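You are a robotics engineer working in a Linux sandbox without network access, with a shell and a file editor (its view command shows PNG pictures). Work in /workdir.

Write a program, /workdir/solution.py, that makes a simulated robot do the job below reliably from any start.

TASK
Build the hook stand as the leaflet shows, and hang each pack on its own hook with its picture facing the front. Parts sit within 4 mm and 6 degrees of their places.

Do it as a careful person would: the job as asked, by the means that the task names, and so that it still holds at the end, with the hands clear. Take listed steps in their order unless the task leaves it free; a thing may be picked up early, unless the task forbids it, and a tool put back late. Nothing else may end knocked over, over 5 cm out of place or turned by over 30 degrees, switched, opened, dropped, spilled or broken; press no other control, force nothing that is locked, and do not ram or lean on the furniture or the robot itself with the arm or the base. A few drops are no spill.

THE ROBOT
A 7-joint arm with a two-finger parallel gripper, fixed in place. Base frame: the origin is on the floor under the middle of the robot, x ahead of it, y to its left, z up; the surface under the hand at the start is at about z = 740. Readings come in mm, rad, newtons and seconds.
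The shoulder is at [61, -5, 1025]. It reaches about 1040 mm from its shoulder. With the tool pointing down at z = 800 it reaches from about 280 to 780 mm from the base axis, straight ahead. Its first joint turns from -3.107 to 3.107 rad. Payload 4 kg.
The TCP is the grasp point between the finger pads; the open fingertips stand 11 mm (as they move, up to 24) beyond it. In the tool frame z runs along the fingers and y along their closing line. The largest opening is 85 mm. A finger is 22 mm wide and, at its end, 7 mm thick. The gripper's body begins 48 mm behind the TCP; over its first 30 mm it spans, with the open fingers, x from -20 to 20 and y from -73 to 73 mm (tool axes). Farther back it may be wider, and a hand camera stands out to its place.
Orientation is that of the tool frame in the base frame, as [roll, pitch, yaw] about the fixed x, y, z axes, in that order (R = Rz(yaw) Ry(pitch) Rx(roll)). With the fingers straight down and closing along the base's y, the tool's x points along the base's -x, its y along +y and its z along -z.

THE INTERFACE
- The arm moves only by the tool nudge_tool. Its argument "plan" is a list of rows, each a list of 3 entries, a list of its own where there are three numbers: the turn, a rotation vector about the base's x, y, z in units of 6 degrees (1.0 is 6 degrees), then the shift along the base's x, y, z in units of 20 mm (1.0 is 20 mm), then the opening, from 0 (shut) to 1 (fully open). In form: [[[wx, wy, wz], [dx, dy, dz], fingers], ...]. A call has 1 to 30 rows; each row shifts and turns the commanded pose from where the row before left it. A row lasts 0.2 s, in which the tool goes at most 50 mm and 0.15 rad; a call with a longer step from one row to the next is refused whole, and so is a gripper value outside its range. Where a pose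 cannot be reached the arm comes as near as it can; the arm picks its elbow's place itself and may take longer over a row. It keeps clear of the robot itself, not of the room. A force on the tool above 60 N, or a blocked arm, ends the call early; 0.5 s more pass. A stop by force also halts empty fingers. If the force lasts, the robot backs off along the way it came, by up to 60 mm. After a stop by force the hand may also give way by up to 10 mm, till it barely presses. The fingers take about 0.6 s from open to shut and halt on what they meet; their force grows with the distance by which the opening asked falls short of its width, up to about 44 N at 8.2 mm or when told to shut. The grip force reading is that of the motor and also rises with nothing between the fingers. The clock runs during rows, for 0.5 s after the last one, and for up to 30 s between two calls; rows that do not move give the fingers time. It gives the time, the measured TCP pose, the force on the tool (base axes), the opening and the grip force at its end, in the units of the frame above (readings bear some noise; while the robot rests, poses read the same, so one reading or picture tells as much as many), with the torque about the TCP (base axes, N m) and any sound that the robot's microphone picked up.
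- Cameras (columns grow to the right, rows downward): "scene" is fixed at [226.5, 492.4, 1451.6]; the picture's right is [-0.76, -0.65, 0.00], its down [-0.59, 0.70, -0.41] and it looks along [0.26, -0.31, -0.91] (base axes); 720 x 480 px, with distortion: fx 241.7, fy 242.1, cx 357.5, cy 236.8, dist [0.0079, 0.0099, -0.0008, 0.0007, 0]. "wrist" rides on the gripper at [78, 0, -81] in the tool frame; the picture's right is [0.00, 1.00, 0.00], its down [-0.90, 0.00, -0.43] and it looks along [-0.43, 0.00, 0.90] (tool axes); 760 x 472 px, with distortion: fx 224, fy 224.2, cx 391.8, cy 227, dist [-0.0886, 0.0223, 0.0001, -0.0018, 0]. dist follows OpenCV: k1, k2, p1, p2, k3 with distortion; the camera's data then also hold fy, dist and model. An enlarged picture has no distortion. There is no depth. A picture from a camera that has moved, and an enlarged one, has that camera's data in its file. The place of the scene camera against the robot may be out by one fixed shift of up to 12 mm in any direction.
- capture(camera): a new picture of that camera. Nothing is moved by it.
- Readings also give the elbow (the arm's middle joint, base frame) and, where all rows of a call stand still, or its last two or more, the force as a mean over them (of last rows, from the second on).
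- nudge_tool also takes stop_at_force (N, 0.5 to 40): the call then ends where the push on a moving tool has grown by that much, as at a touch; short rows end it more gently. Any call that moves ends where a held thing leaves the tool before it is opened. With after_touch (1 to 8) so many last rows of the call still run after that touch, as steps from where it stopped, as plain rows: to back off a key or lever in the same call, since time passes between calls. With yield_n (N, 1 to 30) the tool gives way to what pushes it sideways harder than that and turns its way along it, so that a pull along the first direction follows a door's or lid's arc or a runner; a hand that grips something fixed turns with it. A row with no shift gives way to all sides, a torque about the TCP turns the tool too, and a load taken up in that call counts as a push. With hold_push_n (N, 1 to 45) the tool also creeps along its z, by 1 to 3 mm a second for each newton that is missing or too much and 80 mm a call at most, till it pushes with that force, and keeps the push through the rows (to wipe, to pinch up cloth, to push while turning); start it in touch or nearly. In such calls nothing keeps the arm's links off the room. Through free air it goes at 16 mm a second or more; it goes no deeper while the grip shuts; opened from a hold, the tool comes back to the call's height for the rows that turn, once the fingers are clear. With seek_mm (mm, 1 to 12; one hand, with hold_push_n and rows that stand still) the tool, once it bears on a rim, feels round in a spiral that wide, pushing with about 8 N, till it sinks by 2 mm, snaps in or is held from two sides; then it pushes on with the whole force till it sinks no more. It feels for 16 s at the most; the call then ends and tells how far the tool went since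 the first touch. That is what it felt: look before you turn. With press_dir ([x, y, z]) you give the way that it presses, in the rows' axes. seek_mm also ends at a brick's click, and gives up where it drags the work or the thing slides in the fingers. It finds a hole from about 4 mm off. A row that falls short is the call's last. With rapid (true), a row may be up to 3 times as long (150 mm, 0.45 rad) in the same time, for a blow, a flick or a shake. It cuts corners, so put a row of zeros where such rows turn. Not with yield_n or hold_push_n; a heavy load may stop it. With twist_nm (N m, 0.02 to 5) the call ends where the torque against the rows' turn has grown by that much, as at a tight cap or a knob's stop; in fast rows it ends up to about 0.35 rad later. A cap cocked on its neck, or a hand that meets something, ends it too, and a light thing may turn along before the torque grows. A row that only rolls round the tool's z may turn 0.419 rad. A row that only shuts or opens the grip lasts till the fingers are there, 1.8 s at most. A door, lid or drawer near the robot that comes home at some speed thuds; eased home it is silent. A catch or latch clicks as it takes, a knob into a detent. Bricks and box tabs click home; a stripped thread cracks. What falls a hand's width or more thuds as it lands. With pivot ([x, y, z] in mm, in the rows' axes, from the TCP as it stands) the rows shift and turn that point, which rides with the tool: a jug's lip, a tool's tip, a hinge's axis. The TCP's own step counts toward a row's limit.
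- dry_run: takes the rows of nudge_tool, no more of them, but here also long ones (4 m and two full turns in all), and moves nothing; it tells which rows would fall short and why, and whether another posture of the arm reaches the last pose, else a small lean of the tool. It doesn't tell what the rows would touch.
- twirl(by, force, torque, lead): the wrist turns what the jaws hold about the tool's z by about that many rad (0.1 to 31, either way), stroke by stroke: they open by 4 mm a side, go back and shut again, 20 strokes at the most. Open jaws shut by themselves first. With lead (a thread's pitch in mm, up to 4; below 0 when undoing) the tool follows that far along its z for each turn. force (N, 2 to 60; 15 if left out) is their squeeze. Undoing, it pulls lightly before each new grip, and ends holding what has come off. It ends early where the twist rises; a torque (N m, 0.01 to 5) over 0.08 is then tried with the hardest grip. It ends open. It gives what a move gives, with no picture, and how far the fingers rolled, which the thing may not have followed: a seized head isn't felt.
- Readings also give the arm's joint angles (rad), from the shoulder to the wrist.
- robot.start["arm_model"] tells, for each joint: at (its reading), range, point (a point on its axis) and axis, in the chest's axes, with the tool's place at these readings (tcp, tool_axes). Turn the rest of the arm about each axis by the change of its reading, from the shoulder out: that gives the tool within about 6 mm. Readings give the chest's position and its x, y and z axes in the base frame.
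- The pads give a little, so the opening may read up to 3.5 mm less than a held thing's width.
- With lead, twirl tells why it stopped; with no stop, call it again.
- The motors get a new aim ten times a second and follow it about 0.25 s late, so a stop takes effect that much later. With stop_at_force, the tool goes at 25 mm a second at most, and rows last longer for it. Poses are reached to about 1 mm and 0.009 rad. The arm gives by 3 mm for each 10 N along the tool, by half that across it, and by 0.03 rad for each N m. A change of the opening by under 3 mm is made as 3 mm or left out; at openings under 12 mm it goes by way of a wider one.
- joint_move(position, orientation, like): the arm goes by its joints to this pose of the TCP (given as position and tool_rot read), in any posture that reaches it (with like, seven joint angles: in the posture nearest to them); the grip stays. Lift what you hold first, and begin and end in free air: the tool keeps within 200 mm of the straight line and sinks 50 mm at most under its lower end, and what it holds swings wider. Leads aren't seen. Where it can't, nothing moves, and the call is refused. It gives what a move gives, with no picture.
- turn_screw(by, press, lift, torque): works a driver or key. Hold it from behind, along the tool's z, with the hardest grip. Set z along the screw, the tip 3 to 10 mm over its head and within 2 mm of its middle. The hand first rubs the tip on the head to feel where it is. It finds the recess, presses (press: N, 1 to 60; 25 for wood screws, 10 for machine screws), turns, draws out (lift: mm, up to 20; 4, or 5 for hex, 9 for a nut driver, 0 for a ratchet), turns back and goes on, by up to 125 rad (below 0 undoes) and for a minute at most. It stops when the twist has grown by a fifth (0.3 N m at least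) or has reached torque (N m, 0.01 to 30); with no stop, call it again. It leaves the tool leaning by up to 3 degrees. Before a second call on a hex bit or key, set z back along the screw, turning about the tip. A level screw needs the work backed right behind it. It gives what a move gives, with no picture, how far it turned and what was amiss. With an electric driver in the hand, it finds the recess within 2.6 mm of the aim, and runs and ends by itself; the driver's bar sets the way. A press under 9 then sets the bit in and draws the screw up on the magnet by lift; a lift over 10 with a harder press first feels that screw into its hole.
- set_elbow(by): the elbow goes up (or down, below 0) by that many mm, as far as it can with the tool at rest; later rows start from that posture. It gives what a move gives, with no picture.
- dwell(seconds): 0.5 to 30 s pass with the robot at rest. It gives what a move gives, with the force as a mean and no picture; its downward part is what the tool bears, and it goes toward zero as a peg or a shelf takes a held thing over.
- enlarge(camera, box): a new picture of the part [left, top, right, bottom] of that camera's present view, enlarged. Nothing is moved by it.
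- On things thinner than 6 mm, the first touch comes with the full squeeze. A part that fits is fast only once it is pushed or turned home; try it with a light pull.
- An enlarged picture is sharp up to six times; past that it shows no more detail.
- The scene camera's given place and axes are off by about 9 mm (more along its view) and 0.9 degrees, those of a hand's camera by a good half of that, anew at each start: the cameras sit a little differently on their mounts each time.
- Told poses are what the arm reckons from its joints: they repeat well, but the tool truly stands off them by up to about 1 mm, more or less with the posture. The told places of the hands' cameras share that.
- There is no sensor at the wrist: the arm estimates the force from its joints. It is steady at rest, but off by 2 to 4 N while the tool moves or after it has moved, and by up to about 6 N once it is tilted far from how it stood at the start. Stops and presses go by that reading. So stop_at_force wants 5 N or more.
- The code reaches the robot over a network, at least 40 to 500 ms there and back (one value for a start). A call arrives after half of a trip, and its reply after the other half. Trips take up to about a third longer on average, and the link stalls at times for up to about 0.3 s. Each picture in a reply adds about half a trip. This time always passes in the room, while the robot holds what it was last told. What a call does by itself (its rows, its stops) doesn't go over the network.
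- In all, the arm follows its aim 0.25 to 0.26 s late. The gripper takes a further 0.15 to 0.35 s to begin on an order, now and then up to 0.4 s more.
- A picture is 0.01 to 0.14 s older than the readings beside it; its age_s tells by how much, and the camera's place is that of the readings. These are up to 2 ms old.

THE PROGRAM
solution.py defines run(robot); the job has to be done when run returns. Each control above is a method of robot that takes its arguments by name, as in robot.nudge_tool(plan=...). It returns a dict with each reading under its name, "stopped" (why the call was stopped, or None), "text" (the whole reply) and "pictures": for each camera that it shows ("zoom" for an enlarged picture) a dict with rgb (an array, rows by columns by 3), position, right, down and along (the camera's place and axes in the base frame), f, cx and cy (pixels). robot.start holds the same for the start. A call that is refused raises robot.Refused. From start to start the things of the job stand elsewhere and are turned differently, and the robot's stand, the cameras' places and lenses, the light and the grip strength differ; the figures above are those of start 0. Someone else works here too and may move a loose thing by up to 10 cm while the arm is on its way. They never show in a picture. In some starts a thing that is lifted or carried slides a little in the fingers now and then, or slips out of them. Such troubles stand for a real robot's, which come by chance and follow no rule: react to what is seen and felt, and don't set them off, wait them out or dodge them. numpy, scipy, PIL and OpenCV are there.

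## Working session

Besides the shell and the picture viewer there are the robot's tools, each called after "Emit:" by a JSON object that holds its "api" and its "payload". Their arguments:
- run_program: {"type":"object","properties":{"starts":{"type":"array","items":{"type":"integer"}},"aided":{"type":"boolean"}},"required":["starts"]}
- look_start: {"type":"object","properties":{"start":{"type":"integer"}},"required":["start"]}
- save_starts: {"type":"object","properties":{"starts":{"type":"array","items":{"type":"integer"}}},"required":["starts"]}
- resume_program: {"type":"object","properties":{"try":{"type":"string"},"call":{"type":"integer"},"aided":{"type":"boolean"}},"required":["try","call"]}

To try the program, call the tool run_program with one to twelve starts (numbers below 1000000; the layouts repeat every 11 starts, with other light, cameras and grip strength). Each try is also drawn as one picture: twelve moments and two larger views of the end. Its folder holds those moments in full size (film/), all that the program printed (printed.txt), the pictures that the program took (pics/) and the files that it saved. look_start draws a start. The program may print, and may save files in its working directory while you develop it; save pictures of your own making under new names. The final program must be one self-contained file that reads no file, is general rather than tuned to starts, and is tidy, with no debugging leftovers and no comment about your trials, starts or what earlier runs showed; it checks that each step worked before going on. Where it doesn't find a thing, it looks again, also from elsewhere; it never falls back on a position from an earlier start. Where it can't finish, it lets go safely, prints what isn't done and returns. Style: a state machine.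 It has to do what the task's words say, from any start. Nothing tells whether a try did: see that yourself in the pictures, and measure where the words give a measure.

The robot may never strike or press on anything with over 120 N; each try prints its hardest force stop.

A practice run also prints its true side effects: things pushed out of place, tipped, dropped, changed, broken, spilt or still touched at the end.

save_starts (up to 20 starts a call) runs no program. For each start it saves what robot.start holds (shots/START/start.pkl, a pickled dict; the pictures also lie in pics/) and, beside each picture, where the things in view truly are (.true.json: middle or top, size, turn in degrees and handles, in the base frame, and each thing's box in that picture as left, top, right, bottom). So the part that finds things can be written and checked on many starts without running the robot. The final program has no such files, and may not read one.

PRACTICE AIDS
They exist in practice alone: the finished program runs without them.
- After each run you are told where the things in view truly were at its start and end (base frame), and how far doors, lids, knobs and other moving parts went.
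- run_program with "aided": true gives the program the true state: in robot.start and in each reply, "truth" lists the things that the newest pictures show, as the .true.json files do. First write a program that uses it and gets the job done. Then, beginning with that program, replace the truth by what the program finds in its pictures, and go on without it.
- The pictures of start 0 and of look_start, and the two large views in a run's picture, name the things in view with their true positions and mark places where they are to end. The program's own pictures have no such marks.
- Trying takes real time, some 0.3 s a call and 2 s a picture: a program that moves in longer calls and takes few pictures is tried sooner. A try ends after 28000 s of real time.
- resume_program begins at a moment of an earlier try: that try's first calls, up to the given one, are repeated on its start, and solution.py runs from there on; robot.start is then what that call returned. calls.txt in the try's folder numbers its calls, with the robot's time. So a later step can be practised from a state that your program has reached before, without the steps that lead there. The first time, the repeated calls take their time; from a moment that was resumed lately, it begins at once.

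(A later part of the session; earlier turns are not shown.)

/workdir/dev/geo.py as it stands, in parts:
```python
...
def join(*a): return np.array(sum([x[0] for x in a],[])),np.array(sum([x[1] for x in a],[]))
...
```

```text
True [ 1.255  0.222  0.157  1.705 -0.058  0.782 -2.131] [ 1.13  0.22  0.    1.7   0.    0.78 -2.19] (np.float64(0.4468315910644353), 0.13832944368243036)
[313.03076322  79.87907272] [432.5028965  242.83211665] (473, 760, 3) 622.8
True [ 0.785  0.564 -0.627  1.218  0.368  1.257  1.316] [ 1.13  0.49  0.    1.24 -0.    1.21  1.57] (np.float64(0.6028109726682439), 0.4167325561902445)
[358.75902203  64.12159278] [492.76099168 254.88117621] (473, 760, 3) 527.1
True [ 0.49   0.335 -0.855  1.681  0.422  0.834  1.915] [1.13 0.22 0.   1.7  0.01 0.78 2.26] (np.float64(0.30955032577083597), 0.3021981226135336)
[316.52998234  98.85876031] [481.12769937 243.4289491 ] (473, 760, 3) 701.5

start 10: the program ran to its end; ended at 40 s after 19 calls; force stops 0; side effects: none; picture: runs/008_start10/film.png
truly, at the start (base frame, mm): stand foot middle [324.0, 491.0, 761.0], turned -42.0 degrees; square post middle [550.0, 316.0, 823.0], turned -44.0 degrees; square post middle [517.0, 282.0, 823.0], turned -44.0 degrees; crossbar middle [205.0, 389.0, 752.0], turned 151.0 degrees; loop hook middle [471.0, 253.0, 771.0], turned -134.0 degrees; bag clip pack middle [141.0, 578.0, 792.0], turned -10.0 degrees; loop hook middle [431.0, 211.0, 771.0], turned -134.0 degrees; jar label pack middle [210.0, 637.0, 792.0], turned 71.0 degrees; loop hook middle [391.0, 169.0, 771.0], turned -134.0 degrees; drying sachet pack middle [67.0, 570.0, 792.0], turned 112.0 degrees; hook block middle [473.0, 235.0, 762.0], turned -134.0 degrees; leaflet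 middle [435.0, 663.0, 873.0], turned -39.0 degrees
truly, at the end (base frame, mm): stand foot middle [324.0, 491.0, 761.0], turned -42.0 degrees; square post middle [550.0, 316.0, 823.0], turned -44.0 degrees; square post middle [517.0, 282.0, 823.0], turned -44.0 degrees; crossbar middle [205.0, 389.0, 752.0], turned 151.0 degrees; loop hook middle [471.0, 253.0, 771.0], turned -134.0 degrees; bag clip pack middle [141.0, 578.0, 792.0], turned -10.0 degrees; loop hook middle [431.0, 211.0, 771.0], turned -134.0 degrees; jar label pack middle [210.0, 637.0, 792.0], turned 71.0 degrees; loop hook middle [391.0, 169.0, 771.0], turned -134.0 degrees; drying sachet pack middle [67.0, 570.0, 792.0], turned 112.0 degrees; hook block middle [473.0, 235.0, 762.0], turned -134.0 degrees; leaflet middle [435.0, 663.0, 873.0], turned -39.0 degrees
True [ 0.955  0.262 -0.026  1.281  0.007  1.595  2.161] [0.98 0.26 0.   1.28 0.   1.59 2.16]
[ 0.464  0.351  0.052  0.946 -0.019  1.676  0.021] [0.44 0.35 0.   0.95 0.   1.67 0.  ] (np.float64(0.3595067593044931), 0.40720536957545006)
True [ 0.459  0.346  0.052  0.955 -0.028  1.665  0.017] [ 0.43  0.35  0.    0.96 -0.01  1.66  0.  ] (np.float64(0.526221435320405), 0.3271714577157771)
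True [ 0.867  0.354 -0.161  0.948  0.065  1.667 -0.045] [ 0.96  0.35  0.    0.95 -0.    1.67 -0.01] (np.float64(0.8059590664900782), 0.34649683429063105)
True [ 1.272  0.368 -0.367  0.946  0.147  1.67  -0.098] [ 1.48  0.34  0.    0.96 -0.01  1.66 -0.  ] (np.float64(0.6859976198237534), 0.4548843062598048)
True [ 0.944  0.469 -0.22   1.262  0.101  1.417 -0.08 ] [ 1.08  0.46  0.    1.27  0.    1.41 -0.  ] (np.float64(0.26383588788721607), 0.2842686046866085)
[291.59633172  61.31167666] [496.83359377 199.74556243] (473, 760, 3) 711.2
True [ 1.077  0.201 -0.002  1.658  0.007  1.073 -1.574] [ 1.08  0.2   0.    1.66  0.01  1.07 -1.58] (np.float64(0.1345925901409037), 0.2891400649750289)
[316.84946713  68.60936876] [426.03216135 256.87918555] (473, 760, 3) 539.3
True [ 1.08  -0.059  0.003  2.021  0.003  0.74  -2.185] [ 1.08 -0.06  0.    2.02  0.    0.74 -2.19] (np.float64(0.48920043969950977), 0.23222454923205102)
[308.95468172  78.04824928] [439.03219339 244.09803056] (473, 760, 3) 611.0
True [ 0.742  0.229 -0.419  1.646  0.122  1.082  1.461] [1.08 0.2  0.   1.66 0.   1.08 1.57] (np.float64(0.29887994315481503), 0.24887244984460882)
[365.48205947  64.07630097] [487.72434632 252.05182587] (473, 760, 3) 533.3
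True [ 0.588 -0.051 -0.454  2.005 -0.052  0.745  2.328] [ 1.08 -0.06  0.    2.02 -0.    0.75  2.27] (np.float64(0.5592547676369715), 0.09431324076355524)
[318.38390622  93.63332859] [481.17514341 245.57510109] (473, 760, 3) 668.7

start 24: the program ran to its end; ended at 40 s after 19 calls; force stops 0; side effects: none; picture: runs/008_start24/film.png
truly, at the start (base frame, mm): stand foot middle [411.0, 487.0, 761.0], turned -42.0 degrees; square post middle [691.0, 392.0, 823.0], turned -44.0 degrees; square post middle [657.0, 357.0, 823.0], turned -44.0 degrees; crossbar middle [244.0, 417.0, 752.0], turned -46.0 degrees; loop hook middle [612.0, 329.0, 771.0], turned -134.0 degrees; bag clip pack middle [252.0, 619.0, 792.0], turned 140.0 degrees; loop hook middle [572.0, 287.0, 771.0], turned -134.0 degrees; jar label pack middle [324.0, 668.0, 792.0], turned -47.0 degrees; loop hook middle [532.0, 245.0, 771.0], turned -134.0 degrees; drying sachet pack middle [231.0, 571.0, 792.0], turned -57.0 degrees; top rail middle [709.0, 58.0, 751.0], turned -45.0 degrees
truly, at the end (base frame, mm): stand foot middle [411.0, 487.0, 761.0], turned -42.0 degrees; square post middle [691.0, 392.0, 823.0], turned -44.0 degrees; square post middle [657.0, 357.0, 823.0], turned -44.0 degrees; crossbar middle [244.0, 417.0, 752.0], turned -46.0 degrees; loop hook middle [612.0, 329.0, 771.0], turned -134.0 degrees; bag clip pack middle [252.0, 619.0, 792.0], turned 140.0 degrees; loop hook middle [572.0, 287.0, 771.0], turned -134.0 degrees; jar label pack middle [324.0, 668.0, 792.0], turned -47.0 degrees; loop hook middle [532.0, 245.0, 771.0], turned -134.0 degrees; drying sachet pack middle [231.0, 571.0, 792.0], turned -57.0 degrees; hook block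 middle [613.0, 311.0, 762.0], turned -134.0 degrees
True [ 2.066 -0.634  1.342  1.468  0.634  1.787  2.519] [-0.07  0.14  0.    1.44  0.    1.56 -3.07]
[ 0.459  0.349  0.044  0.948 -0.019  1.672  0.017] [ 0.44  0.35  0.    0.95 -0.    1.67  0.  ] (np.float64(0.559078145853503), 0.23557310166845302)
True [ 0.459  0.347  0.045  0.951 -0.017  1.67   0.01 ] [ 0.44  0.35  0.    0.95  0.    1.67 -0.  ] (np.float64(0.7323121189257707), 0.31485719439178195)
True [ 0.862  0.349 -0.168  0.955  0.07   1.662 -0.044] [ 0.96  0.34  0.    0.96  0.    1.66 -0.  ] (np.float64(0.7156737009753635), 0.349641476941064)
True [ 1.276  0.372 -0.374  0.942  0.159  1.676 -0.101] [ 1.49  0.35  0.    0.95  0.    1.67 -0.  ] (np.float64(0.6377911139289216), 0.10555412419257199)
True [ 0.853  0.579 -0.18   1.077  0.099  1.496 -0.066] [ 0.95  0.57  0.    1.08  0.    1.49 -0.  ] (np.float64(0.8078268546996522), 0.1773124356442864)
[292.48831081  73.75237302] [496.55014335 188.62357647] (473, 760, 3) 788.6
True [ 1.014  0.297  0.093  1.527 -0.031  1.11  -1.545] [ 0.95  0.3   0.    1.52  0.    1.11 -1.58] (np.float64(1.1691376404122298), 0.2114637308320958)
[321.86855183  72.74338529] [414.53664404 254.63543129] (473, 760, 3) 558.6
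True [ 1.082  0.042  0.145  1.92  -0.016  0.744 -2.166] [ 0.95  0.05  0.    1.92  0.    0.74 -2.19] (np.float64(0.7949213001222439), 0.1306857875553773)
[304.84138643  78.02078299] [445.94142346 245.76126731] (473, 760, 3) 606.8
True [ 0.611  0.344 -0.473  1.506  0.194  1.129  1.405] [0.95 0.3  0.   1.52 0.   1.11 1.56] (np.float64(0.7368717022796695), 0.3809280488273066)
[374.24509344  67.85447119] [478.5173541  249.80355911] (473, 760, 3) 552.9
True [ 0.367  0.077 -0.62   1.895  0.089  0.754  2.187] [0.95 0.05 0.   1.91 0.01 0.75 2.25] (np.float64(0.9110271217341637), 0.3965269836815748)
[324.29491087  87.70721491] [483.24610694 246.37696065] (473, 760, 3) 636.9
```

```bash
cd /workdir; ls; ls src dev runs; cat src/a_poses.py src/c_arm.py
```

```text
dev
pics
runs
shots
solution.py
src
start0
v
dev:
P7.pkl
base.py
e1.py
e2.py
e3.py
e4.py
e5.py
g1.py
g2.py
geo.py
sheet.py
t1.py

runs:
002_start7
003_start7
004_start7
005_start0
007_start1
008_start0
008_start1
008_start10
008_start2
008_start24
008_start3
008_start4
008_start5
008_start6
008_start7
008_start8
008_start9

src:
a_poses.py
c_arm.py
"""Builds the hook stand from its parts and hangs the three packs on it.

The hand camera is calibrated on the stand's foot.  Every part is then measured by
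fitting its outline to pictures: where it lies, how it sits in the fingers, and where
it has come to rest.  Lengths are in mm and poses are 4x4 matrices in the base frame.
"""
import itertools
import math

import cv2
import numpy as np
from scipy.spatial.transform import Rotation

TABLE_Z = 740.0
FULL_OPENING = 85.0
X_AXIS, Y_AXIS, Z_AXIS = np.eye(3)


class Trouble(Exception):
    """A step did not go as planned."""


class Dropped(Trouble):
    """The part is no longer between the fingers."""


# ----------------------------------------------------------------------------- poses

def shift(x=0.0, y=0.0, z=0.0):
    pose = np.eye(4)
    pose[:3, 3] = x, y, z
    return pose


def twist(step):
    """The pose made of the shift step[:3] and the rotation vector step[3:] (rad)."""
    pose = shift(*step[:3])
    pose[:3, :3] = cv2.Rodrigues(np.array(step[3:], float))[0]
    return pose


def turn(axis, degrees):
    return twist([0, 0, 0, *(math.radians(degrees) * np.asarray(axis))])


def inverse(pose):
    back = np.eye(4)
    back[:3, :3] = pose[:3, :3].T
    back[:3, 3] = -pose[:3, :3].T @ pose[:3, 3]
    return back


def carry(pose, points):
    return np.asarray(points, float) @ pose[:3, :3].T + pose[:3, 3]


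def rotation_between(a, b):
    """The rotation vector, in the outer frame, that turns pose a into pose b."""
    return Rotation.from_matrix(b[:3, :3] @ a[:3, :3].T).as_rotvec()


def gap(a, b):
    """Distance (mm) and angle (degrees) between two poses."""
    cosine = (np.sum(a[:3, :3] * b[:3, :3]) - 1) / 2
    return np.linalg.norm(a[:3, 3] - b[:3, 3]), math.degrees(math.acos(np.clip(cosine, -1, 1)))


def blend(a, b, share):
    pose = twist([0, 0, 0, *(share * rotation_between(a, b))]) @ a
    pose[:3, 3] = a[:3, 3] + share * (b[:3, 3] - a[:3, 3])
    return pose


def subdivide(poses, step, angle):
    """The poses after the first, with more put in so that no step is too long."""
    dense = []
    for a, b in zip(poses, poses[1:]):
        distance, turned = gap(a, b)
        count = max(1, math.ceil(max(distance / step, turned / angle)))
        dense += [blend(a, b, (i + 1) / count) for i in range(count)]
    return dense


def unit(vectors):
    return vectors / np.maximum(np.linalg.norm(vectors, axis=-1, keepdims=True), 1e-9)


def grid(*axes):
    return np.array(list(itertools.product(*axes)), float)


def span(reach, step):
    count = int(round(reach / step))
    return np.arange(-count, count + 1) * step


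# ------------------------------------------------------------------------------- arm

SHOULDER = np.array([60.0, 0.0, 1025.0])
UPPER_ARM, FOREARM, WRIST_TO_TCP = 420.8, 314.3, 309.5
POINT_DOWN = turn(Y_AXIS, 180)


def bearing(point):
    """Direction of a point from the arm's first axis, in degrees."""
    return math.degrees(math.atan2(point[1] - SHOULDER[1], point[0] - SHOULDER[0]))


def around(direction, radius, z):
    """The pose at this bearing and radius from the first axis, x pointing outward."""
    return shift(*SHOULDER[:2]) @ turn(Z_AXIS, direction) @ shift(radius, 0, z)


def posture(tool):
    """Joint angles with the elbow up, and how far the wrist is from the shoulder."""
    wrist = tool[:3, 3] - WRIST_TO_TCP * tool[:3, 2] - SHOULDER
    stretch = np.linalg.norm(wrist)
    cosine = (stretch ** 2 - UPPER_ARM ** 2 - FOREARM ** 2) / (2 * UPPER_ARM * FOREARM)
    q1 = math.atan2(wrist[1], wrist[0])
    q4 = math.acos(np.clip(cosine, -1, 1))
    q2 = math.acos(wrist[2] / stretch) - math.atan2(
        FOREARM * math.sin(q4), UPPER_ARM + FOREARM * math.cos(q4))
    hand = (twist([0, 0, 0, 0, -q2 - q4, 0]) @ twist([0, 0, 0, 0, 0, -q1]) @ tool)[:3, :3]
    q5 = -math.atan2(hand[1, 2], hand[0, 2])
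    q6 = math.acos(np.clip(hand[2, 2], -1, 1))
    q7 = math.atan2(hand[2, 1], hand[2, 0])
    return np.array([q1, q2, 0.0, q4, q5, q6, q7]), stretch


def ease(tool):
    """How far a pose is inside the arm's limits, in mm or in half degrees."""
    q, stretch = posture(tool)
    spare = min(2.45 - q[3], 2.3 - abs(q[4]), q[5] - 0.3, 1.97 - q[5], 2.92 - abs(q[6]))
    return min(727.0 - stretch, 2 * math.degrees(spare))


class Arm:
    """Moves the tool through poses and keeps track of the commanded pose."""

    def __init__(self, robot):
        self.robot = robot
        self._read(robot.start)
        self.aim = self.pose.copy()
        self.opening = min(self.width, FULL_OPENING)

    def _read(self, reply):
        self.pose = shift(*reply["position"])
        self.pose[:3, :3] = Rotation.from_euler("xyz", reply["tool_rot"]).as_matrix()
        self.width = reply["grip_width"]
        self.squeeze = reply["finger_force"]
        self.force = np.array(reply["force"])
        self.joints = np.array(reply["joint angles"])

    def _row(self, a, b):
        return [(rotation_between(a, b) / math.radians(6)).tolist(),
                ((b[:3, 3] - a[:3, 3]) / 20).tolist(), self.opening / FULL_OPENING]

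    def move(self, poses, step=35.0, guard=None, settle=2):
        """Goes through the poses.  Returns False where it was stopped on the way."""
        dense = subdivide([self.aim, *poses], step, min(7.5, step * 0.4))
        dense += [dense[-1]] * settle
        options = {"stop_at_force": guard} if guard else {}
        for first in range(0, len(dense), 30):
            chunk = [self.aim] + dense[first:first + 30]
            reply = self.robot.nudge_tool(
                plan=[self._row(a, b) for a, b in zip(chunk, chunk[1:])], **options)
            self._read(reply)
            self.aim = chunk[-1]
            distance, angle = gap(self.aim, self.pose)
            if reply["stopped"] or distance > 12 or angle > 4:
                self.aim = self.pose.copy()
                return False
        if not guard:
            self.aim = blend(self.aim, self.pose, 1.0 if distance > 2 or angle > 0.8 else 0.25)
        return True

    def set_opening(self, opening):
        self.opening = float(np.clip(opening, 0, FULL_OPENING))
        self._read(self.robot.nudge_tool(plan=[self._row(self.aim, self.aim)] * 2))

    def unwind(self, tool):
        """Goes by the joints to this pose, with the elbow up."""
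        reply = self.robot.joint_move(
            position=tool[:3, 3].tolist(),
            orientation=Rotation.from_matrix(tool[:3, :3]).as_euler("xyz").tolist(),
            like=posture(tool)[0].tolist())
        self._read(reply)
        self.aim = self.pose.copy()
```

```bash
cd /workdir; cat dev/geo.py dev/e5.py dev/sheet.py dev/base.py
```

```text
import sys; sys.path.insert(0,'/workdir/dev')
from base import *
def box(x0,x1,y0,y1,z0,z1):
    c=np.array([[x,y,z] for x in(x0,x1) for y in(y0,y1) for z in(z0,z1)],float)
    return [(c[i],c[j]) for i in range(8) for j in range(i) if bin(i^j).count('1')==1],[(c[0],c[7])]
def rect(x0,x1,y0,y1,z):
    c=np.array([[x0,y0,z],[x1,y0,z],[x1,y1,z],[x0,y1,z]],float); return [(c[i],c[(i+1)%4]) for i in range(4)],[]
def join(*a): return np.array(sum([x[0] for x in a],[])),np.array(sum([x[1] for x in a],[]))
def corr(pic,m):
    M=np.array([pic['right'],pic['down'],pic['along']]); u,_,vt=np.linalg.svd(M); M=u@vt
    c=pic['position']+M.T@m[:3]; M=Rot.from_rotvec(m[3:]/200).as_matrix()@M
    return dict(pic,position=c,right=M[0],down=M[1],along=M[2])
def hidden(P,c,solids):
    d=c-P; lo=solids[:,0]+0.25; hi=solids[:,1]-0.25
    with np.errstate(all='ignore'):
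        t0=(lo[None]-P[:,None])/d[:,None]; t1=(hi[None]-P[:,None])/d[:,None]
    a=np.minimum(t0,t1).max(2); b=np.maximum(t0,t1).min(2)
    return ((a<b)&(b>0)&(a<1)).any(1)
def measure(pic,uv,n,R):
    if 'g' not in pic: pic['g']=cv2.GaussianBlur(np.sqrt(pic['rgb'].astype(np.float32)+4),(0,0),0.8)
    s=np.arange(-R-2,R+2.1,0.5); t=np.stack([-n[:,1],n[:,0]],1); prof=0
    for k in(-3,-1.5,0,1.5,3):
        q=(uv[:,None]+s[None,:,None]*n[:,None]+k*t[:,None]).astype(np.float32)
        prof=prof+cv2.remap(pic['g'],q[...,0],q[...,1],1,borderMode=1)/5
    g=np.linalg.norm(prof[:,4:]-prof[:,:-4],axis=2); s=s[2:-2]
    pk=(g[:,1:-1]>=g[:,2:])&(g[:,1:-1]>g[:,:-2])
    sc=np.minimum(g[:,1:-1],1.5)*pk*np.exp(-(s[1:-1]/R)**2*1.5); i=sc.argmax(1)+1; r=np.arange(len(i))
    a,b,c=g[r,i-1],g[r,i],g[r,i+1]
    off=s[i]+0.25*(a-c)/np.minimum(a-2*b+c,-1e-6)
    return off,np.clip((b-0.2)/0.6,0,1)*(sc.max(1)>0)
def solve(P,free,model,views,reaches=(12,8,6,4,3,3),sig={},PX=0.0):
    """model(P)-> list of (shape,R,t,viewnames). P has m0..m5 and per view offsets"""
    P=dict(P)
    def cam(P,v):
        c=corr(views[v],np.array([P[f'm{i}'] for i in range(6)]))
        c['position']=c['position']+[P.get(v+a,0) for a in('_x','_y','_z')]
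        return c
    P0=dict(P)
    for R in reaches:
        obs=[]
        for k,((seg,sol),Ro,t,vs) in enumerate(model(P)):
            for v in vs:
                c=cam(P,v); L=np.linalg.norm(project(c,seg[:,0]@Ro.T+t)-project(c,seg[:,1]@Ro.T+t),axis=1)
                idx=np.concatenate([np.full(min(80,int(l/7)),i) for i,l in enumerate(L)]).astype(int)
                tt=np.concatenate([(np.arange(min(80,int(l/7)))+1)/(min(80,int(l/7))+1) for l in L])
                X=seg[idx,0]+(seg[idx,1]-seg[idx,0])*tt[:,None]
                uv=project(c,X@Ro.T+t)+PX; d=project(c,(X+0.01*(seg[idx,1]-seg[idx,0]))@Ro.T+t)+PX-uv; d/=np.linalg.norm(d,axis=1)[:,None]
                ok=~hidden(X,Ro.T@(c['position']-t),sol)&(uv>8).all(1)&(uv<[752,464]).all(1)
                if ok.sum()<3: continue
                n=np.stack([-d[:,1],d[:,0]],1)[ok]; off,w=measure(views[v],uv[ok],n,R)
                obs.append((k,v,idx[ok],tt[ok],uv[ok]+n*off[:,None],n,w))
        def res(P):
            M=model(P); out=[]; cs={v:cam(P,v) for v in set(o[1] for o in obs)}
            for k,v,idx,tt,q,n,w in obs:
                seg=M[k][0][0]; X=seg[idx,0]+(seg[idx,1]-seg[idx,0])*tt[:,None]
                out.append(((project(cs[v],X@M[k][1].T+M[k][2])+PX-q)*n).sum(1))
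            return np.concatenate(out)
        W=np.concatenate([o[6] for o in obs]); r=res(P)
        J=np.stack([(res(dict(P,**{f:P[f]+0.01}))-r)/0.01 for f in free],1)
        pr=np.array([1/sig.get(f,5.)**2*10 for f in free]); x0=np.array([P[f]-P0[f] for f in free]); dx=np.zeros(len(free))
        for it in range(8):
            e=r+J@dx; w=W/(1+(e/(R/4))**2)**2 if it else W/(1+(e/R)**2)
            H=J.T@(J*w[:,None])+np.diag(pr); dx=-np.linalg.solve(H,J.T@(w*r)+pr*x0)
        for f,d in zip(free,dx): P[f]+=d
    e=r+J@dx; print('n',len(e),'med',np.median(np.abs(e[W>0.5])))
    return P,cam,obs
def draw(P,cam,model,views,names,out,cols=2,sc=0.9):
    ims=[]
    for v in names:
        im=views[v]['rgb'][:,:,::-1].copy(); c=cam(P,v)
        for (seg,sol),Ro,t,vs in model(P):
            if v not in vs: continue
            tt=np.linspace(0,1,40); X=(seg[:,None,0]+(seg[:,1]-seg[:,0])[:,None]*tt[None,:,None]).reshape(-1,3)
            X=X[~hidden(X,Ro.T@(c['position']-t),sol)]
            for u in project(c,X@Ro.T+t):
                if 0<=u[0]<759 and 0<=u[1]<471: im[int(round(u[1])),int(round(u[0]))]=(255,255,0)
        ims.append(cv2.resize(im[::-1,::-1],(int(760*sc),int(473*sc)),interpolation=cv2.INTER_AREA))
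    while len(ims)%cols: ims.append(ims[0]*0)
    cv2.imwrite('/workdir/v/'+out+'.png',np.vstack([np.hstack(ims[i:i+cols]) for i in range(0,len(ims),cols)]))
import pickle
def run(robot):
    a=Arm(robot); L=[]
    def ov(az): return around(az,500,1200)@turn(Y_AXIS,-10)@turn(Z_AXIS,180)@POINT_DOWN
    def snap(name,box):
        r=robot.enlarge(camera='wrist',box=box); L.append(dict(r['pictures']['zoom'],name=name,tool=a.pose.copy(),width=a.width,truth=r.get('truth')))
    b=bearing(a.pose[:3,3])
    up=a.pose.copy(); up[2,3]=1130
    print(a.move([up]),a.joints,np.round(posture(a.pose)[0],2))
    a.unwind(ov(25)); print(a.joints,np.round(posture(a.pose)[0],2),gap(a.pose,ov(25)))
    for az in (25,55,85):
        print(a.move([ov(az)]),a.joints,np.round(posture(a.pose)[0],2),gap(a.pose,ov(az)))
        snap(f's{az}',[202,10,582,246])
    f=[t for l in L for t in l['truth'] if t['name']=='stand foot'][0]
    c=np.array(f['centre']); az=bearing(c); rad=np.hypot(*(c-SHOULDER)[:2])
    for k,(rolls,lean,z) in enumerate([((-180,),0,1045),((-225,-270),12,1045),((-305,),25,1045),((-250,-180,-130,-90),12,1045),((-50,),25,1045)]):
        path=[around(az,min(rad-60-lean*4,590),z)@turn(Y_AXIS,-lean)@turn(Z_AXIS,r)@POINT_DOWN for r in rolls]
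        print(a.move(path,settle=3),a.joints,np.round(posture(a.pose)[0],2),gap(a.pose,path[-1]))
        w=robot.start['pictures']['wrist']
        C=a.pose@np.array([[0,-.903,-.43,78],[1,0,0,0],[0,-.43,.903,-81],[0,0,0,1]])
        P=carry(inverse(C)@shift(*c)@turn(Z_AXIS,f['yaw']),grid([-140,140],[-65,65],[-20,20]))
        uv=cv2.projectPoints(P,np.zeros(3),np.zeros(3),np.array([[w['f'],0,w['cx']],[0,w['fy'],w['cy']],[0,0,1]]),w['dist'])[0][:,0]
        lo=np.maximum(uv.min(0),0); hi=np.minimum(uv.max(0),[760,472])
        snap(f'c{k}',[int(lo[0]),int(lo[1]),int(hi[0]),int(hi[1])]); print(lo,hi,L[-1]['rgb'].shape,L[-1]['f'])
    pickle.dump(L,open('log.pkl','wb'))
import sys,cv2,numpy as np
# usage: sheet.py out cols scale flip files...
out,cols,sc,flip=sys.argv[1],int(sys.argv[2]),float(sys.argv[3]),int(sys.argv[4])
ims=[]
for f in sys.argv[5:]:
    im=cv2.imread(f)
    if im is None: im=np.zeros((472,760,3),np.uint8)
    if flip: im=im[::-1,::-1].copy()
    im=cv2.resize(im,(int(760*sc),int(473*sc)),interpolation=cv2.INTER_AREA)
    cv2.putText(im,f.split('/')[-1][:-4],(3,14),0,0.5,(0,255,255),1)
    ims.append(im)
while len(ims)%cols: ims.append(np.zeros_like(ims[0]))
cv2.imwrite('/workdir/v/'+out+'.jpg',np.vstack([np.hstack(ims[i:i+cols]) for i in range(0,len(ims),cols)]),[1,92])
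import math, pickle
import numpy as np
import cv2
from scipy.spatial.transform import Rotation as Rot
D=math.radians
def Rz(a):
    c,s=math.cos(a),math.sin(a); return np.array([[c,-s,0],[s,c,0],[0,0,1.]])
def down(yaw, lean=0.0):
    R=Rz(yaw)@np.diag([-1.,1,-1])
    return R@Rot.from_rotvec([0,-lean,0]).as_matrix()
def thing(tt,name):
    return [t for t in tt if t['name']==name]
def project(pic,P):
    P=np.atleast_2d(P)-pic['position']
    x=P@pic['right']; y=P@pic['down']; z=P@pic['along']
    x=x/z;y=y/z
    if pic.get('dist') is not None:
        k1,k2,p1,p2,k3=pic['dist']; r2=x*x+y*y; k=1+k1*r2+k2*r2*r2+k3*r2**3
        x,y=x*k+2*p1*x*y+p2*(r2+2*x*x), y*k+p1*(r2+2*y*y)+2*p2*x*y
    return np.stack([pic['f']*x+pic['cx'],pic.get('fy',pic['f'])*y+pic['cy']],1)
class Arm:
    def __init__(s,robot):
        s.r=robot; s.grip=1.0; s.take(robot.start); s.yaw=0.;s.lean=0.; s.log={}
        s.w=robot.start['pictures'].get('wrist') if 'pictures' in robot.start else None
    def take(s,rep):
        s.rep=rep
        if 'position' in rep:
            s.p=np.array(rep['position'],float); s.R=Rot.from_euler('xyz',rep['tool_rot']).as_matrix()
        if rep.get('truth'): s.truth=rep['truth']
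        return rep
    def go(s,p,yaw=None,lean=None,step=40.,rstep=0.13,settle=2,quiet=False,**kw):
        yaw=s.yaw if yaw is None else yaw; lean=s.lean if lean is None else lean
        p=np.array(p,float)
        n=max(1,int(math.ceil(max(np.linalg.norm(p-s.p)/step,math.hypot(yaw-s.yaw,lean-s.lean)/rstep))))
        rows=[];R0=s.R
        for i in range(1,n+1):
            R1=down(s.yaw+(yaw-s.yaw)*i/n,s.lean+(lean-s.lean)*i/n)
            w=Rot.from_matrix(R1@R0.T).as_rotvec(); R0=R1
            rows.append([list(map(float,w/D(6))),list(map(float,(p-s.p)/n/20)),float(s.grip)])
        rows+=[[[0,0,0],[0,0,0],float(s.grip)]]*settle
        for i in range(0,len(rows),30):
            rep=s.take(s.r.nudge_tool(plan=rows[i:i+30],**kw))
            if rep['stopped']: print('stopped',rep['stopped']); break
        s.yaw=yaw;s.lean=lean
        if not quiet: print('go',np.round(p,1),'err',np.round(s.p-p,1),np.round(Rot.from_matrix(s.R@down(yaw,lean).T).as_rotvec(),4),'t',rep['time_s'],'F',rep['force'],'w',rep['grip_width'],rep['finger_force'],rep.get('joint angles'))
        return rep
    def hand(s,w):
        s.grip=w/85.
        rep=s.take(s.r.nudge_tool(plan=[[[0,0,0],[0,0,0],float(s.grip)]]*3))
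        print('hand',w,rep['grip_width'],rep['finger_force'],rep['position'],rep['force'])
    def look(s,target,dist,yaw,lean=0.,ang=15):
        R=down(yaw,lean)
        al=R@np.array([-math.sin(D(ang)),0,math.cos(D(ang))]); c=np.array(target,float)-dist*al
        return s.go(c-R@np.array([78,0,-81.]),yaw,lean)
    def cam(s):
        c=dict(s.w); c['position']=s.p+s.R@np.array([78,0,-81.]); c['right']=s.R@np.array([0,1.,0]); c['down']=s.R@np.array([-.903,0,-.43]); c['along']=s.R@np.array([-.43,0,.903]); return c
    def keep(s,name,pic,rep=None):
        s.log[name]=dict(pic,p=s.p.copy(),R=s.R.copy(),q=s.rep.get('joint angles'),w=s.rep.get('grip_width'),truth=(rep or {}).get('truth'))
        cv2.imwrite(name+'.png',pic['rgb'][:,:,::-1])
    def shot(s,name,camera='wrist'):
        rep=s.r.capture(camera=camera); s.keep(name,rep['pictures'][camera],rep)
        if rep.get('truth'): s.truth=rep['truth']
    def zoom(s,name,P,w,camera='wrist',cam=None):
        cam=cam or s.cam()
        u,v=project(cam,P)[0]; H,W=cam['rgb'].shape[:2]
        h=w*H/W
        l=min(max(u-w/2,0),W-w); t=min(max(v-h/2,0),H-h)
        try: r=s.r.enlarge(camera=camera,box=[int(l),int(t),int(l+w),int(t+h)])
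        except s.r.Refused as e:
            print('refused',e); return
        s.keep(name,r['pictures']['zoom'],r)
    def save(s):
        pickle.dump(s.log,open('log.pkl','wb'))
def local(t,v):
    return np.array(t['centre'])+Rz(D(t['yaw']))@np.array(v,float)
```

```bash
cd /workdir; ls runs/008_start0 runs/008_start0/pics | head -60; python3 - <<'E'
import pickle,cv2,numpy as np
ims=[]
for s in (0,4,9):
    L=pickle.load(open(f'runs/008_start{s}/log.pkl','rb'))
    ims.append(np.hstack([cv2.resize(l['rgb'][::-1,::-1,::-1],(608,378),interpolation=cv2.INTER_AREA) for l in L[:3]][::-1]))
cv2.imwrite('v/a.jpg',np.vstack(ims))
print(L[0].keys(), L[0]['f'],L[0]['cx'],L[0]['cy'])
E
```

```text
runs/008_start0:
calls.txt
film
film.png
log.pkl
pics
printed.txt
solution.py

runs/008_start0/pics:
000_scene.json
000_scene.png
000_wrist.json
000_wrist.png
005_zoom.json
005_zoom.png
007_zoom.json
007_zoom.png
010_zoom.json
010_zoom.png
013_zoom.json
013_zoom.png
015_zoom.json
015_zoom.png
018_zoom.json
018_zoom.png
022_zoom.json
022_zoom.png
024_zoom.json
024_zoom.png
dict_keys(['position', 'right', 'down', 'along', 'f', 'cx', 'cy', 'age_s', 'rgb', 'name', 'tool', 'width', 'truth']) 408.4 376.5 435.5
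```

View /workdir/v/a.jpg

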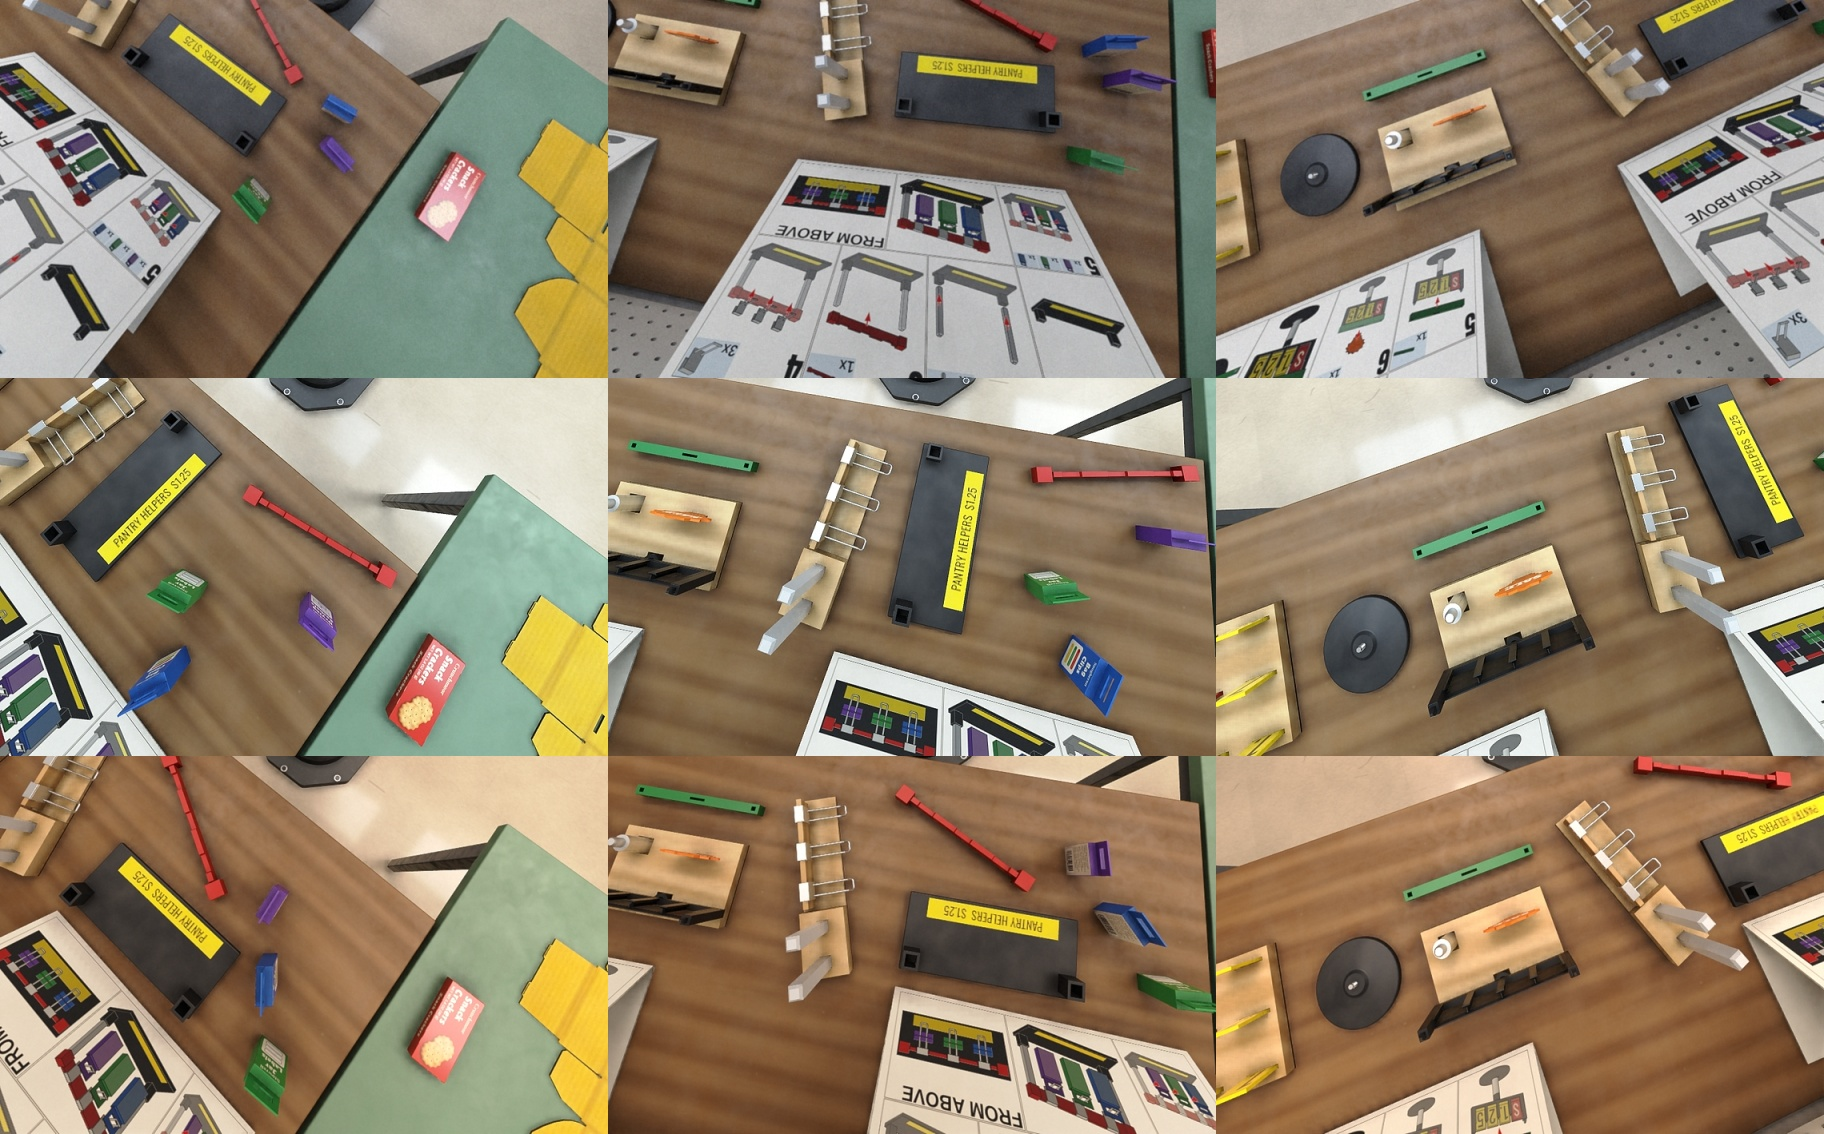

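```bash
cd /workdir; python3 - <<'E'
import pickle,numpy as np,json,glob,math
for s in range(11):
    L=pickle.load(open(f'runs/008_start{s}/log.pkl','rb'))
    T={}
    for l in L:
        for t in l['truth']:
            T[(t['name'],tuple(np.round(t['centre'][:2],-1)))]=t
    out=[]
    for (n,_),t in sorted(T.items()):
        if n in('stand foot','crossbar','hook block','bag clip pack','jar label pack','drying sachet pack'):
            c=t['centre']; out.append(f"{n.split()[0][:4]} az{math.degrees(math.atan2(c[1],c[0]-60)):.0f} r{math.hypot(c[0]-60,c[1]):.0f} y{t['yaw']:.0f}")
    print(s,' | '.join(out))
print(sorted(set(k[0] for k in T)))
print([t for t in T.values() if t['name'] in ('hook block','loop hook','square post','crossbar','stand foot','leaflet','jar label pack')])
E
```

```text
0 bag az90 r543 y-35 | cros az74 r391 y-66 | dryi az89 r605 y-51 | hook az38 r441 y-117 | jar az78 r669 y-50 | stan az66 r521 y-41
1 bag az77 r663 y-24 | cros az62 r459 y-30 | dryi az79 r583 y-63 | hook az32 r612 y-156 | jar az70 r765 y-73 | stan az56 r665 y-35
2 bag az73 r648 y140 | cros az66 r456 y-46 | dryi az73 r596 y-57 | hook az29 r634 y-134 | jar az68 r718 y-47 | stan az54 r600 y-42
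3 bag az76 r607 y-68 | cros az56 r450 y-41 | dryi az69 r562 y-61 | hook az27 r580 y-146 | jar az70 r653 y-25 | stan az52 r649 y145
4 bag az71 r811 y21 | cros az86 r616 y145 | dryi az86 r721 y-44 | hook az44 r612 y-144 | jar az71 r708 y-29 | stan az59 r614 y-137
5 bag az80 r574 y-17 | cros az75 r451 y-48 | dryi az88 r634 y-18 | hook az39 r488 y-112 | jar az80 r701 y116 | stan az63 r620 y-58
6 bag az73 r607 y52 | cros az73 r456 y-30 | dryi az79 r653 y-32 | hook az29 r547 y-149 | jar az68 r676 y-90 | stan az52 r614 y-58
7 bag az78 r665 y-75 | cros az58 r500 y-43 | dryi az79 r537 y-34 | hook az32 r570 y-134 | jar az76 r734 y-56 | stan az59 r644 y160
8 bag az84 r731 y-30 | cros az81 r543 y140 | dryi az87 r687 y-64 | hook az43 r558 y-143 | jar az81 r769 y-134 | stan az67 r618 y138
9 bag az80 r705 y-95 | cros az64 r515 y-72 | dryi az80 r606 y-128 | hook az41 r592 y-116 | jar az81 r809 y-41 | stan az65 r679 y-45
10 bag az82 r584 y-10 | cros az70 r415 y151 | dryi az89 r570 y112 | hook az30 r475 y-134 | jar az77 r654 y71 | stan az62 r557 y-42
['bag clip pack', 'crossbar', 'drying sachet pack', 'hook block', 'jar label pack', 'leaflet', 'loop hook', 'sale flash', 'square post', 'stand foot']
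[{'name': 'stand foot', 'centre': [324.0, 491.0, 761.0], 'size': [260.0, 110.0, 42.0], 'yaw': -42.0, 'tilt': 0, 'foot_top_z': [740.0, 782.0]}, {'name': 'square post', 'centre': [550.0, 316.0, 823.0], 'size': [15.0, 15.0, 150.0], 'yaw': -44.0, 'tilt': 0, 'foot_top_z': [748.0, 898.0]}, {'name': 'square post', 'centre': [517.0, 282.0, 823.0], 'size': [15.0, 15.0, 150.0], 'yaw': -44.0, 'tilt': 0, 'foot_top_z': [748.0, 898.0]}, {'name': 'crossbar', 'centre': [205.0, 389.0, 752.0], 'size': [254.0, 24.0, 25.0], 'yaw': 151.0, 'tilt': 0, 'foot_top_z': [740.0, 765.0]}, {'name': 'loop hook', 'centre': [471.0, 253.0, 771.0], 'size': [26.0, 76.0, 32.0], 'yaw': -134.0, 'tilt': 1, 'foot_top_z': [754.0, 788.0]}, {'name': 'loop hook', 'centre': [431.0, 211.0, 771.0], 'size': [26.0, 76.0, 32.0], 'yaw': -134.0, 'tilt': 1, 'foot_top_z': [754.0, 788.0]}, {'name': 'jar label pack', 'centre': [210.0, 637.0, 792.0], 'size': [46.0, 22.0, 104.0], 'yaw': 71.0, 'tilt': 0, 'foot_top_z': [740.0, 844.0]}, {'name': 'loop hook', 'centre': [391.0, 169.0, 771.0], 'size': [26.0, 76.0, 32.0], 'yaw': -134.0, 'tilt': 1, 'foot_top_z': [754.0, 788.0]}, {'name': 'hook block', 'centre': [473.0, 235.0, 762.0], 'size': [265.0, 65.0, 45.0], 'yaw': -134.0, 'tilt': 0, 'foot_top_z': [740.0, 785.0]}, {'name': 'leaflet', 'centre': [435.0, 663.0, 873.0], 'size': [420.0, 193.0, 265.0], 'yaw': -39.0, 'tilt': 0, 'foot_top_z': [740.0, 1005.0]}]
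```

```bash
cd /workdir; python3 - <<'E'
import pickle,cv2,numpy as np
L=pickle.load(open('runs/004_start7/log.pkl','rb')); print(list(L))
L=pickle.load(open('runs/005_start0/log.pkl','rb')); print(list(L))
E
ls runs/005_start0 runs/004_start7
```

```text
['w0', 'foot0', 'sock00', 'sock01', 'cb0', 'w1', 'foot1', 'sock10', 'sock11', 'cb1', 'w2', 'foot2', 'sock20', 'sock21', 'cb2', 'w3', 'foot3', 'sock30', 'sock31', 'cb3', 'hook0', 'blk0', 'post0', 'hook1', 'blk1', 'post1', 'hook2', 'blk2', 'post2', 'hook3', 'blk3', 'post3', 'hook4', 'blk4', 'post4', 'hook5', 'blk5', 'post5', 'pk0', 'pk0t', 'pk1', 'pk1t', 'pk2', 'pk2t', 'pkw']
['post0_pre', 'post0_w', 'post0_z', 'tmp', 'post1_pre', 'post1_w', 'post1_z', 'bar_pre', 'bar_s', 'bar_w', 'bar_z', 'hook0_pre', 'hook0_w', 'hook0_z', 'hook1_pre', 'hook1_w', 'hook1_z', 'hook2_pre', 'hook2_w', 'hook2_z', 'st_w', 'st_z', 'st_z2']
runs/004_start7:
blk0.png
blk1.png
blk2.png
blk3.png
blk4.png
blk5.png
calls.txt
cb0.png
cb1.png
cb2.png
cb3.png
film
film.png
foot0.png
foot1.png
foot2.png
foot3.png
hook0.png
hook1.png
hook2.png
hook3.png
hook4.png
hook5.png
log.pkl
pics
pk0.png
pk0t.png
pk1.png
pk1t.png
pk2.png
pk2t.png
pkw.png
post0.png
post1.png
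post2.png
post3.png
post4.png
post5.png
printed.txt
sock00.png
sock01.png
sock10.png
sock11.png
sock20.png
sock21.png
sock30.png
sock31.png
solution.py
w0.png
w1.png
w2.png
w3.png

runs/005_start0:
bar_pre.png
bar_s.png
bar_w.png
bar_z.png
calls.txt
film
film.png
hook0_pre.png
hook0_w.png
hook0_z.png
hook1_pre.png
hook1_w.png
hook1_z.png
hook2_pre.png
hook2_w.png
hook2_z.png
log.pkl
pics
post0_pre.png
post0_w.png
post0_z.png
post1_pre.png
post1_w.png
post1_z.png
printed.txt
solution.py
st_w.png
st_z.png
st_z2.png
tmp.png
```

```bash
cd /workdir; R=runs/005_start0; python3 dev/sheet.py a 3 0.8 0 $R/post0_pre.png $R/post0_w.png $R/post0_z.png $R/bar_pre.png $R/bar_w.png $R/bar_z.png $R/hook0_pre.png $R/hook0_w.png $R/hook0_z.png $R/st_w.png $R/st_z.png $R/st_z2.png
R=runs/004_start7; python3 dev/sheet.py b 3 0.8 0 $R/hook0.png $R/hook1.png $R/hook2.png $R/hook3.png $R/hook4.png $R/hook5.png $R/pk0.png $R/pk1.png $R/pk2.png $R/post0.png $R/cb1.png $R/blk2.png
```

```text
(no output)
```

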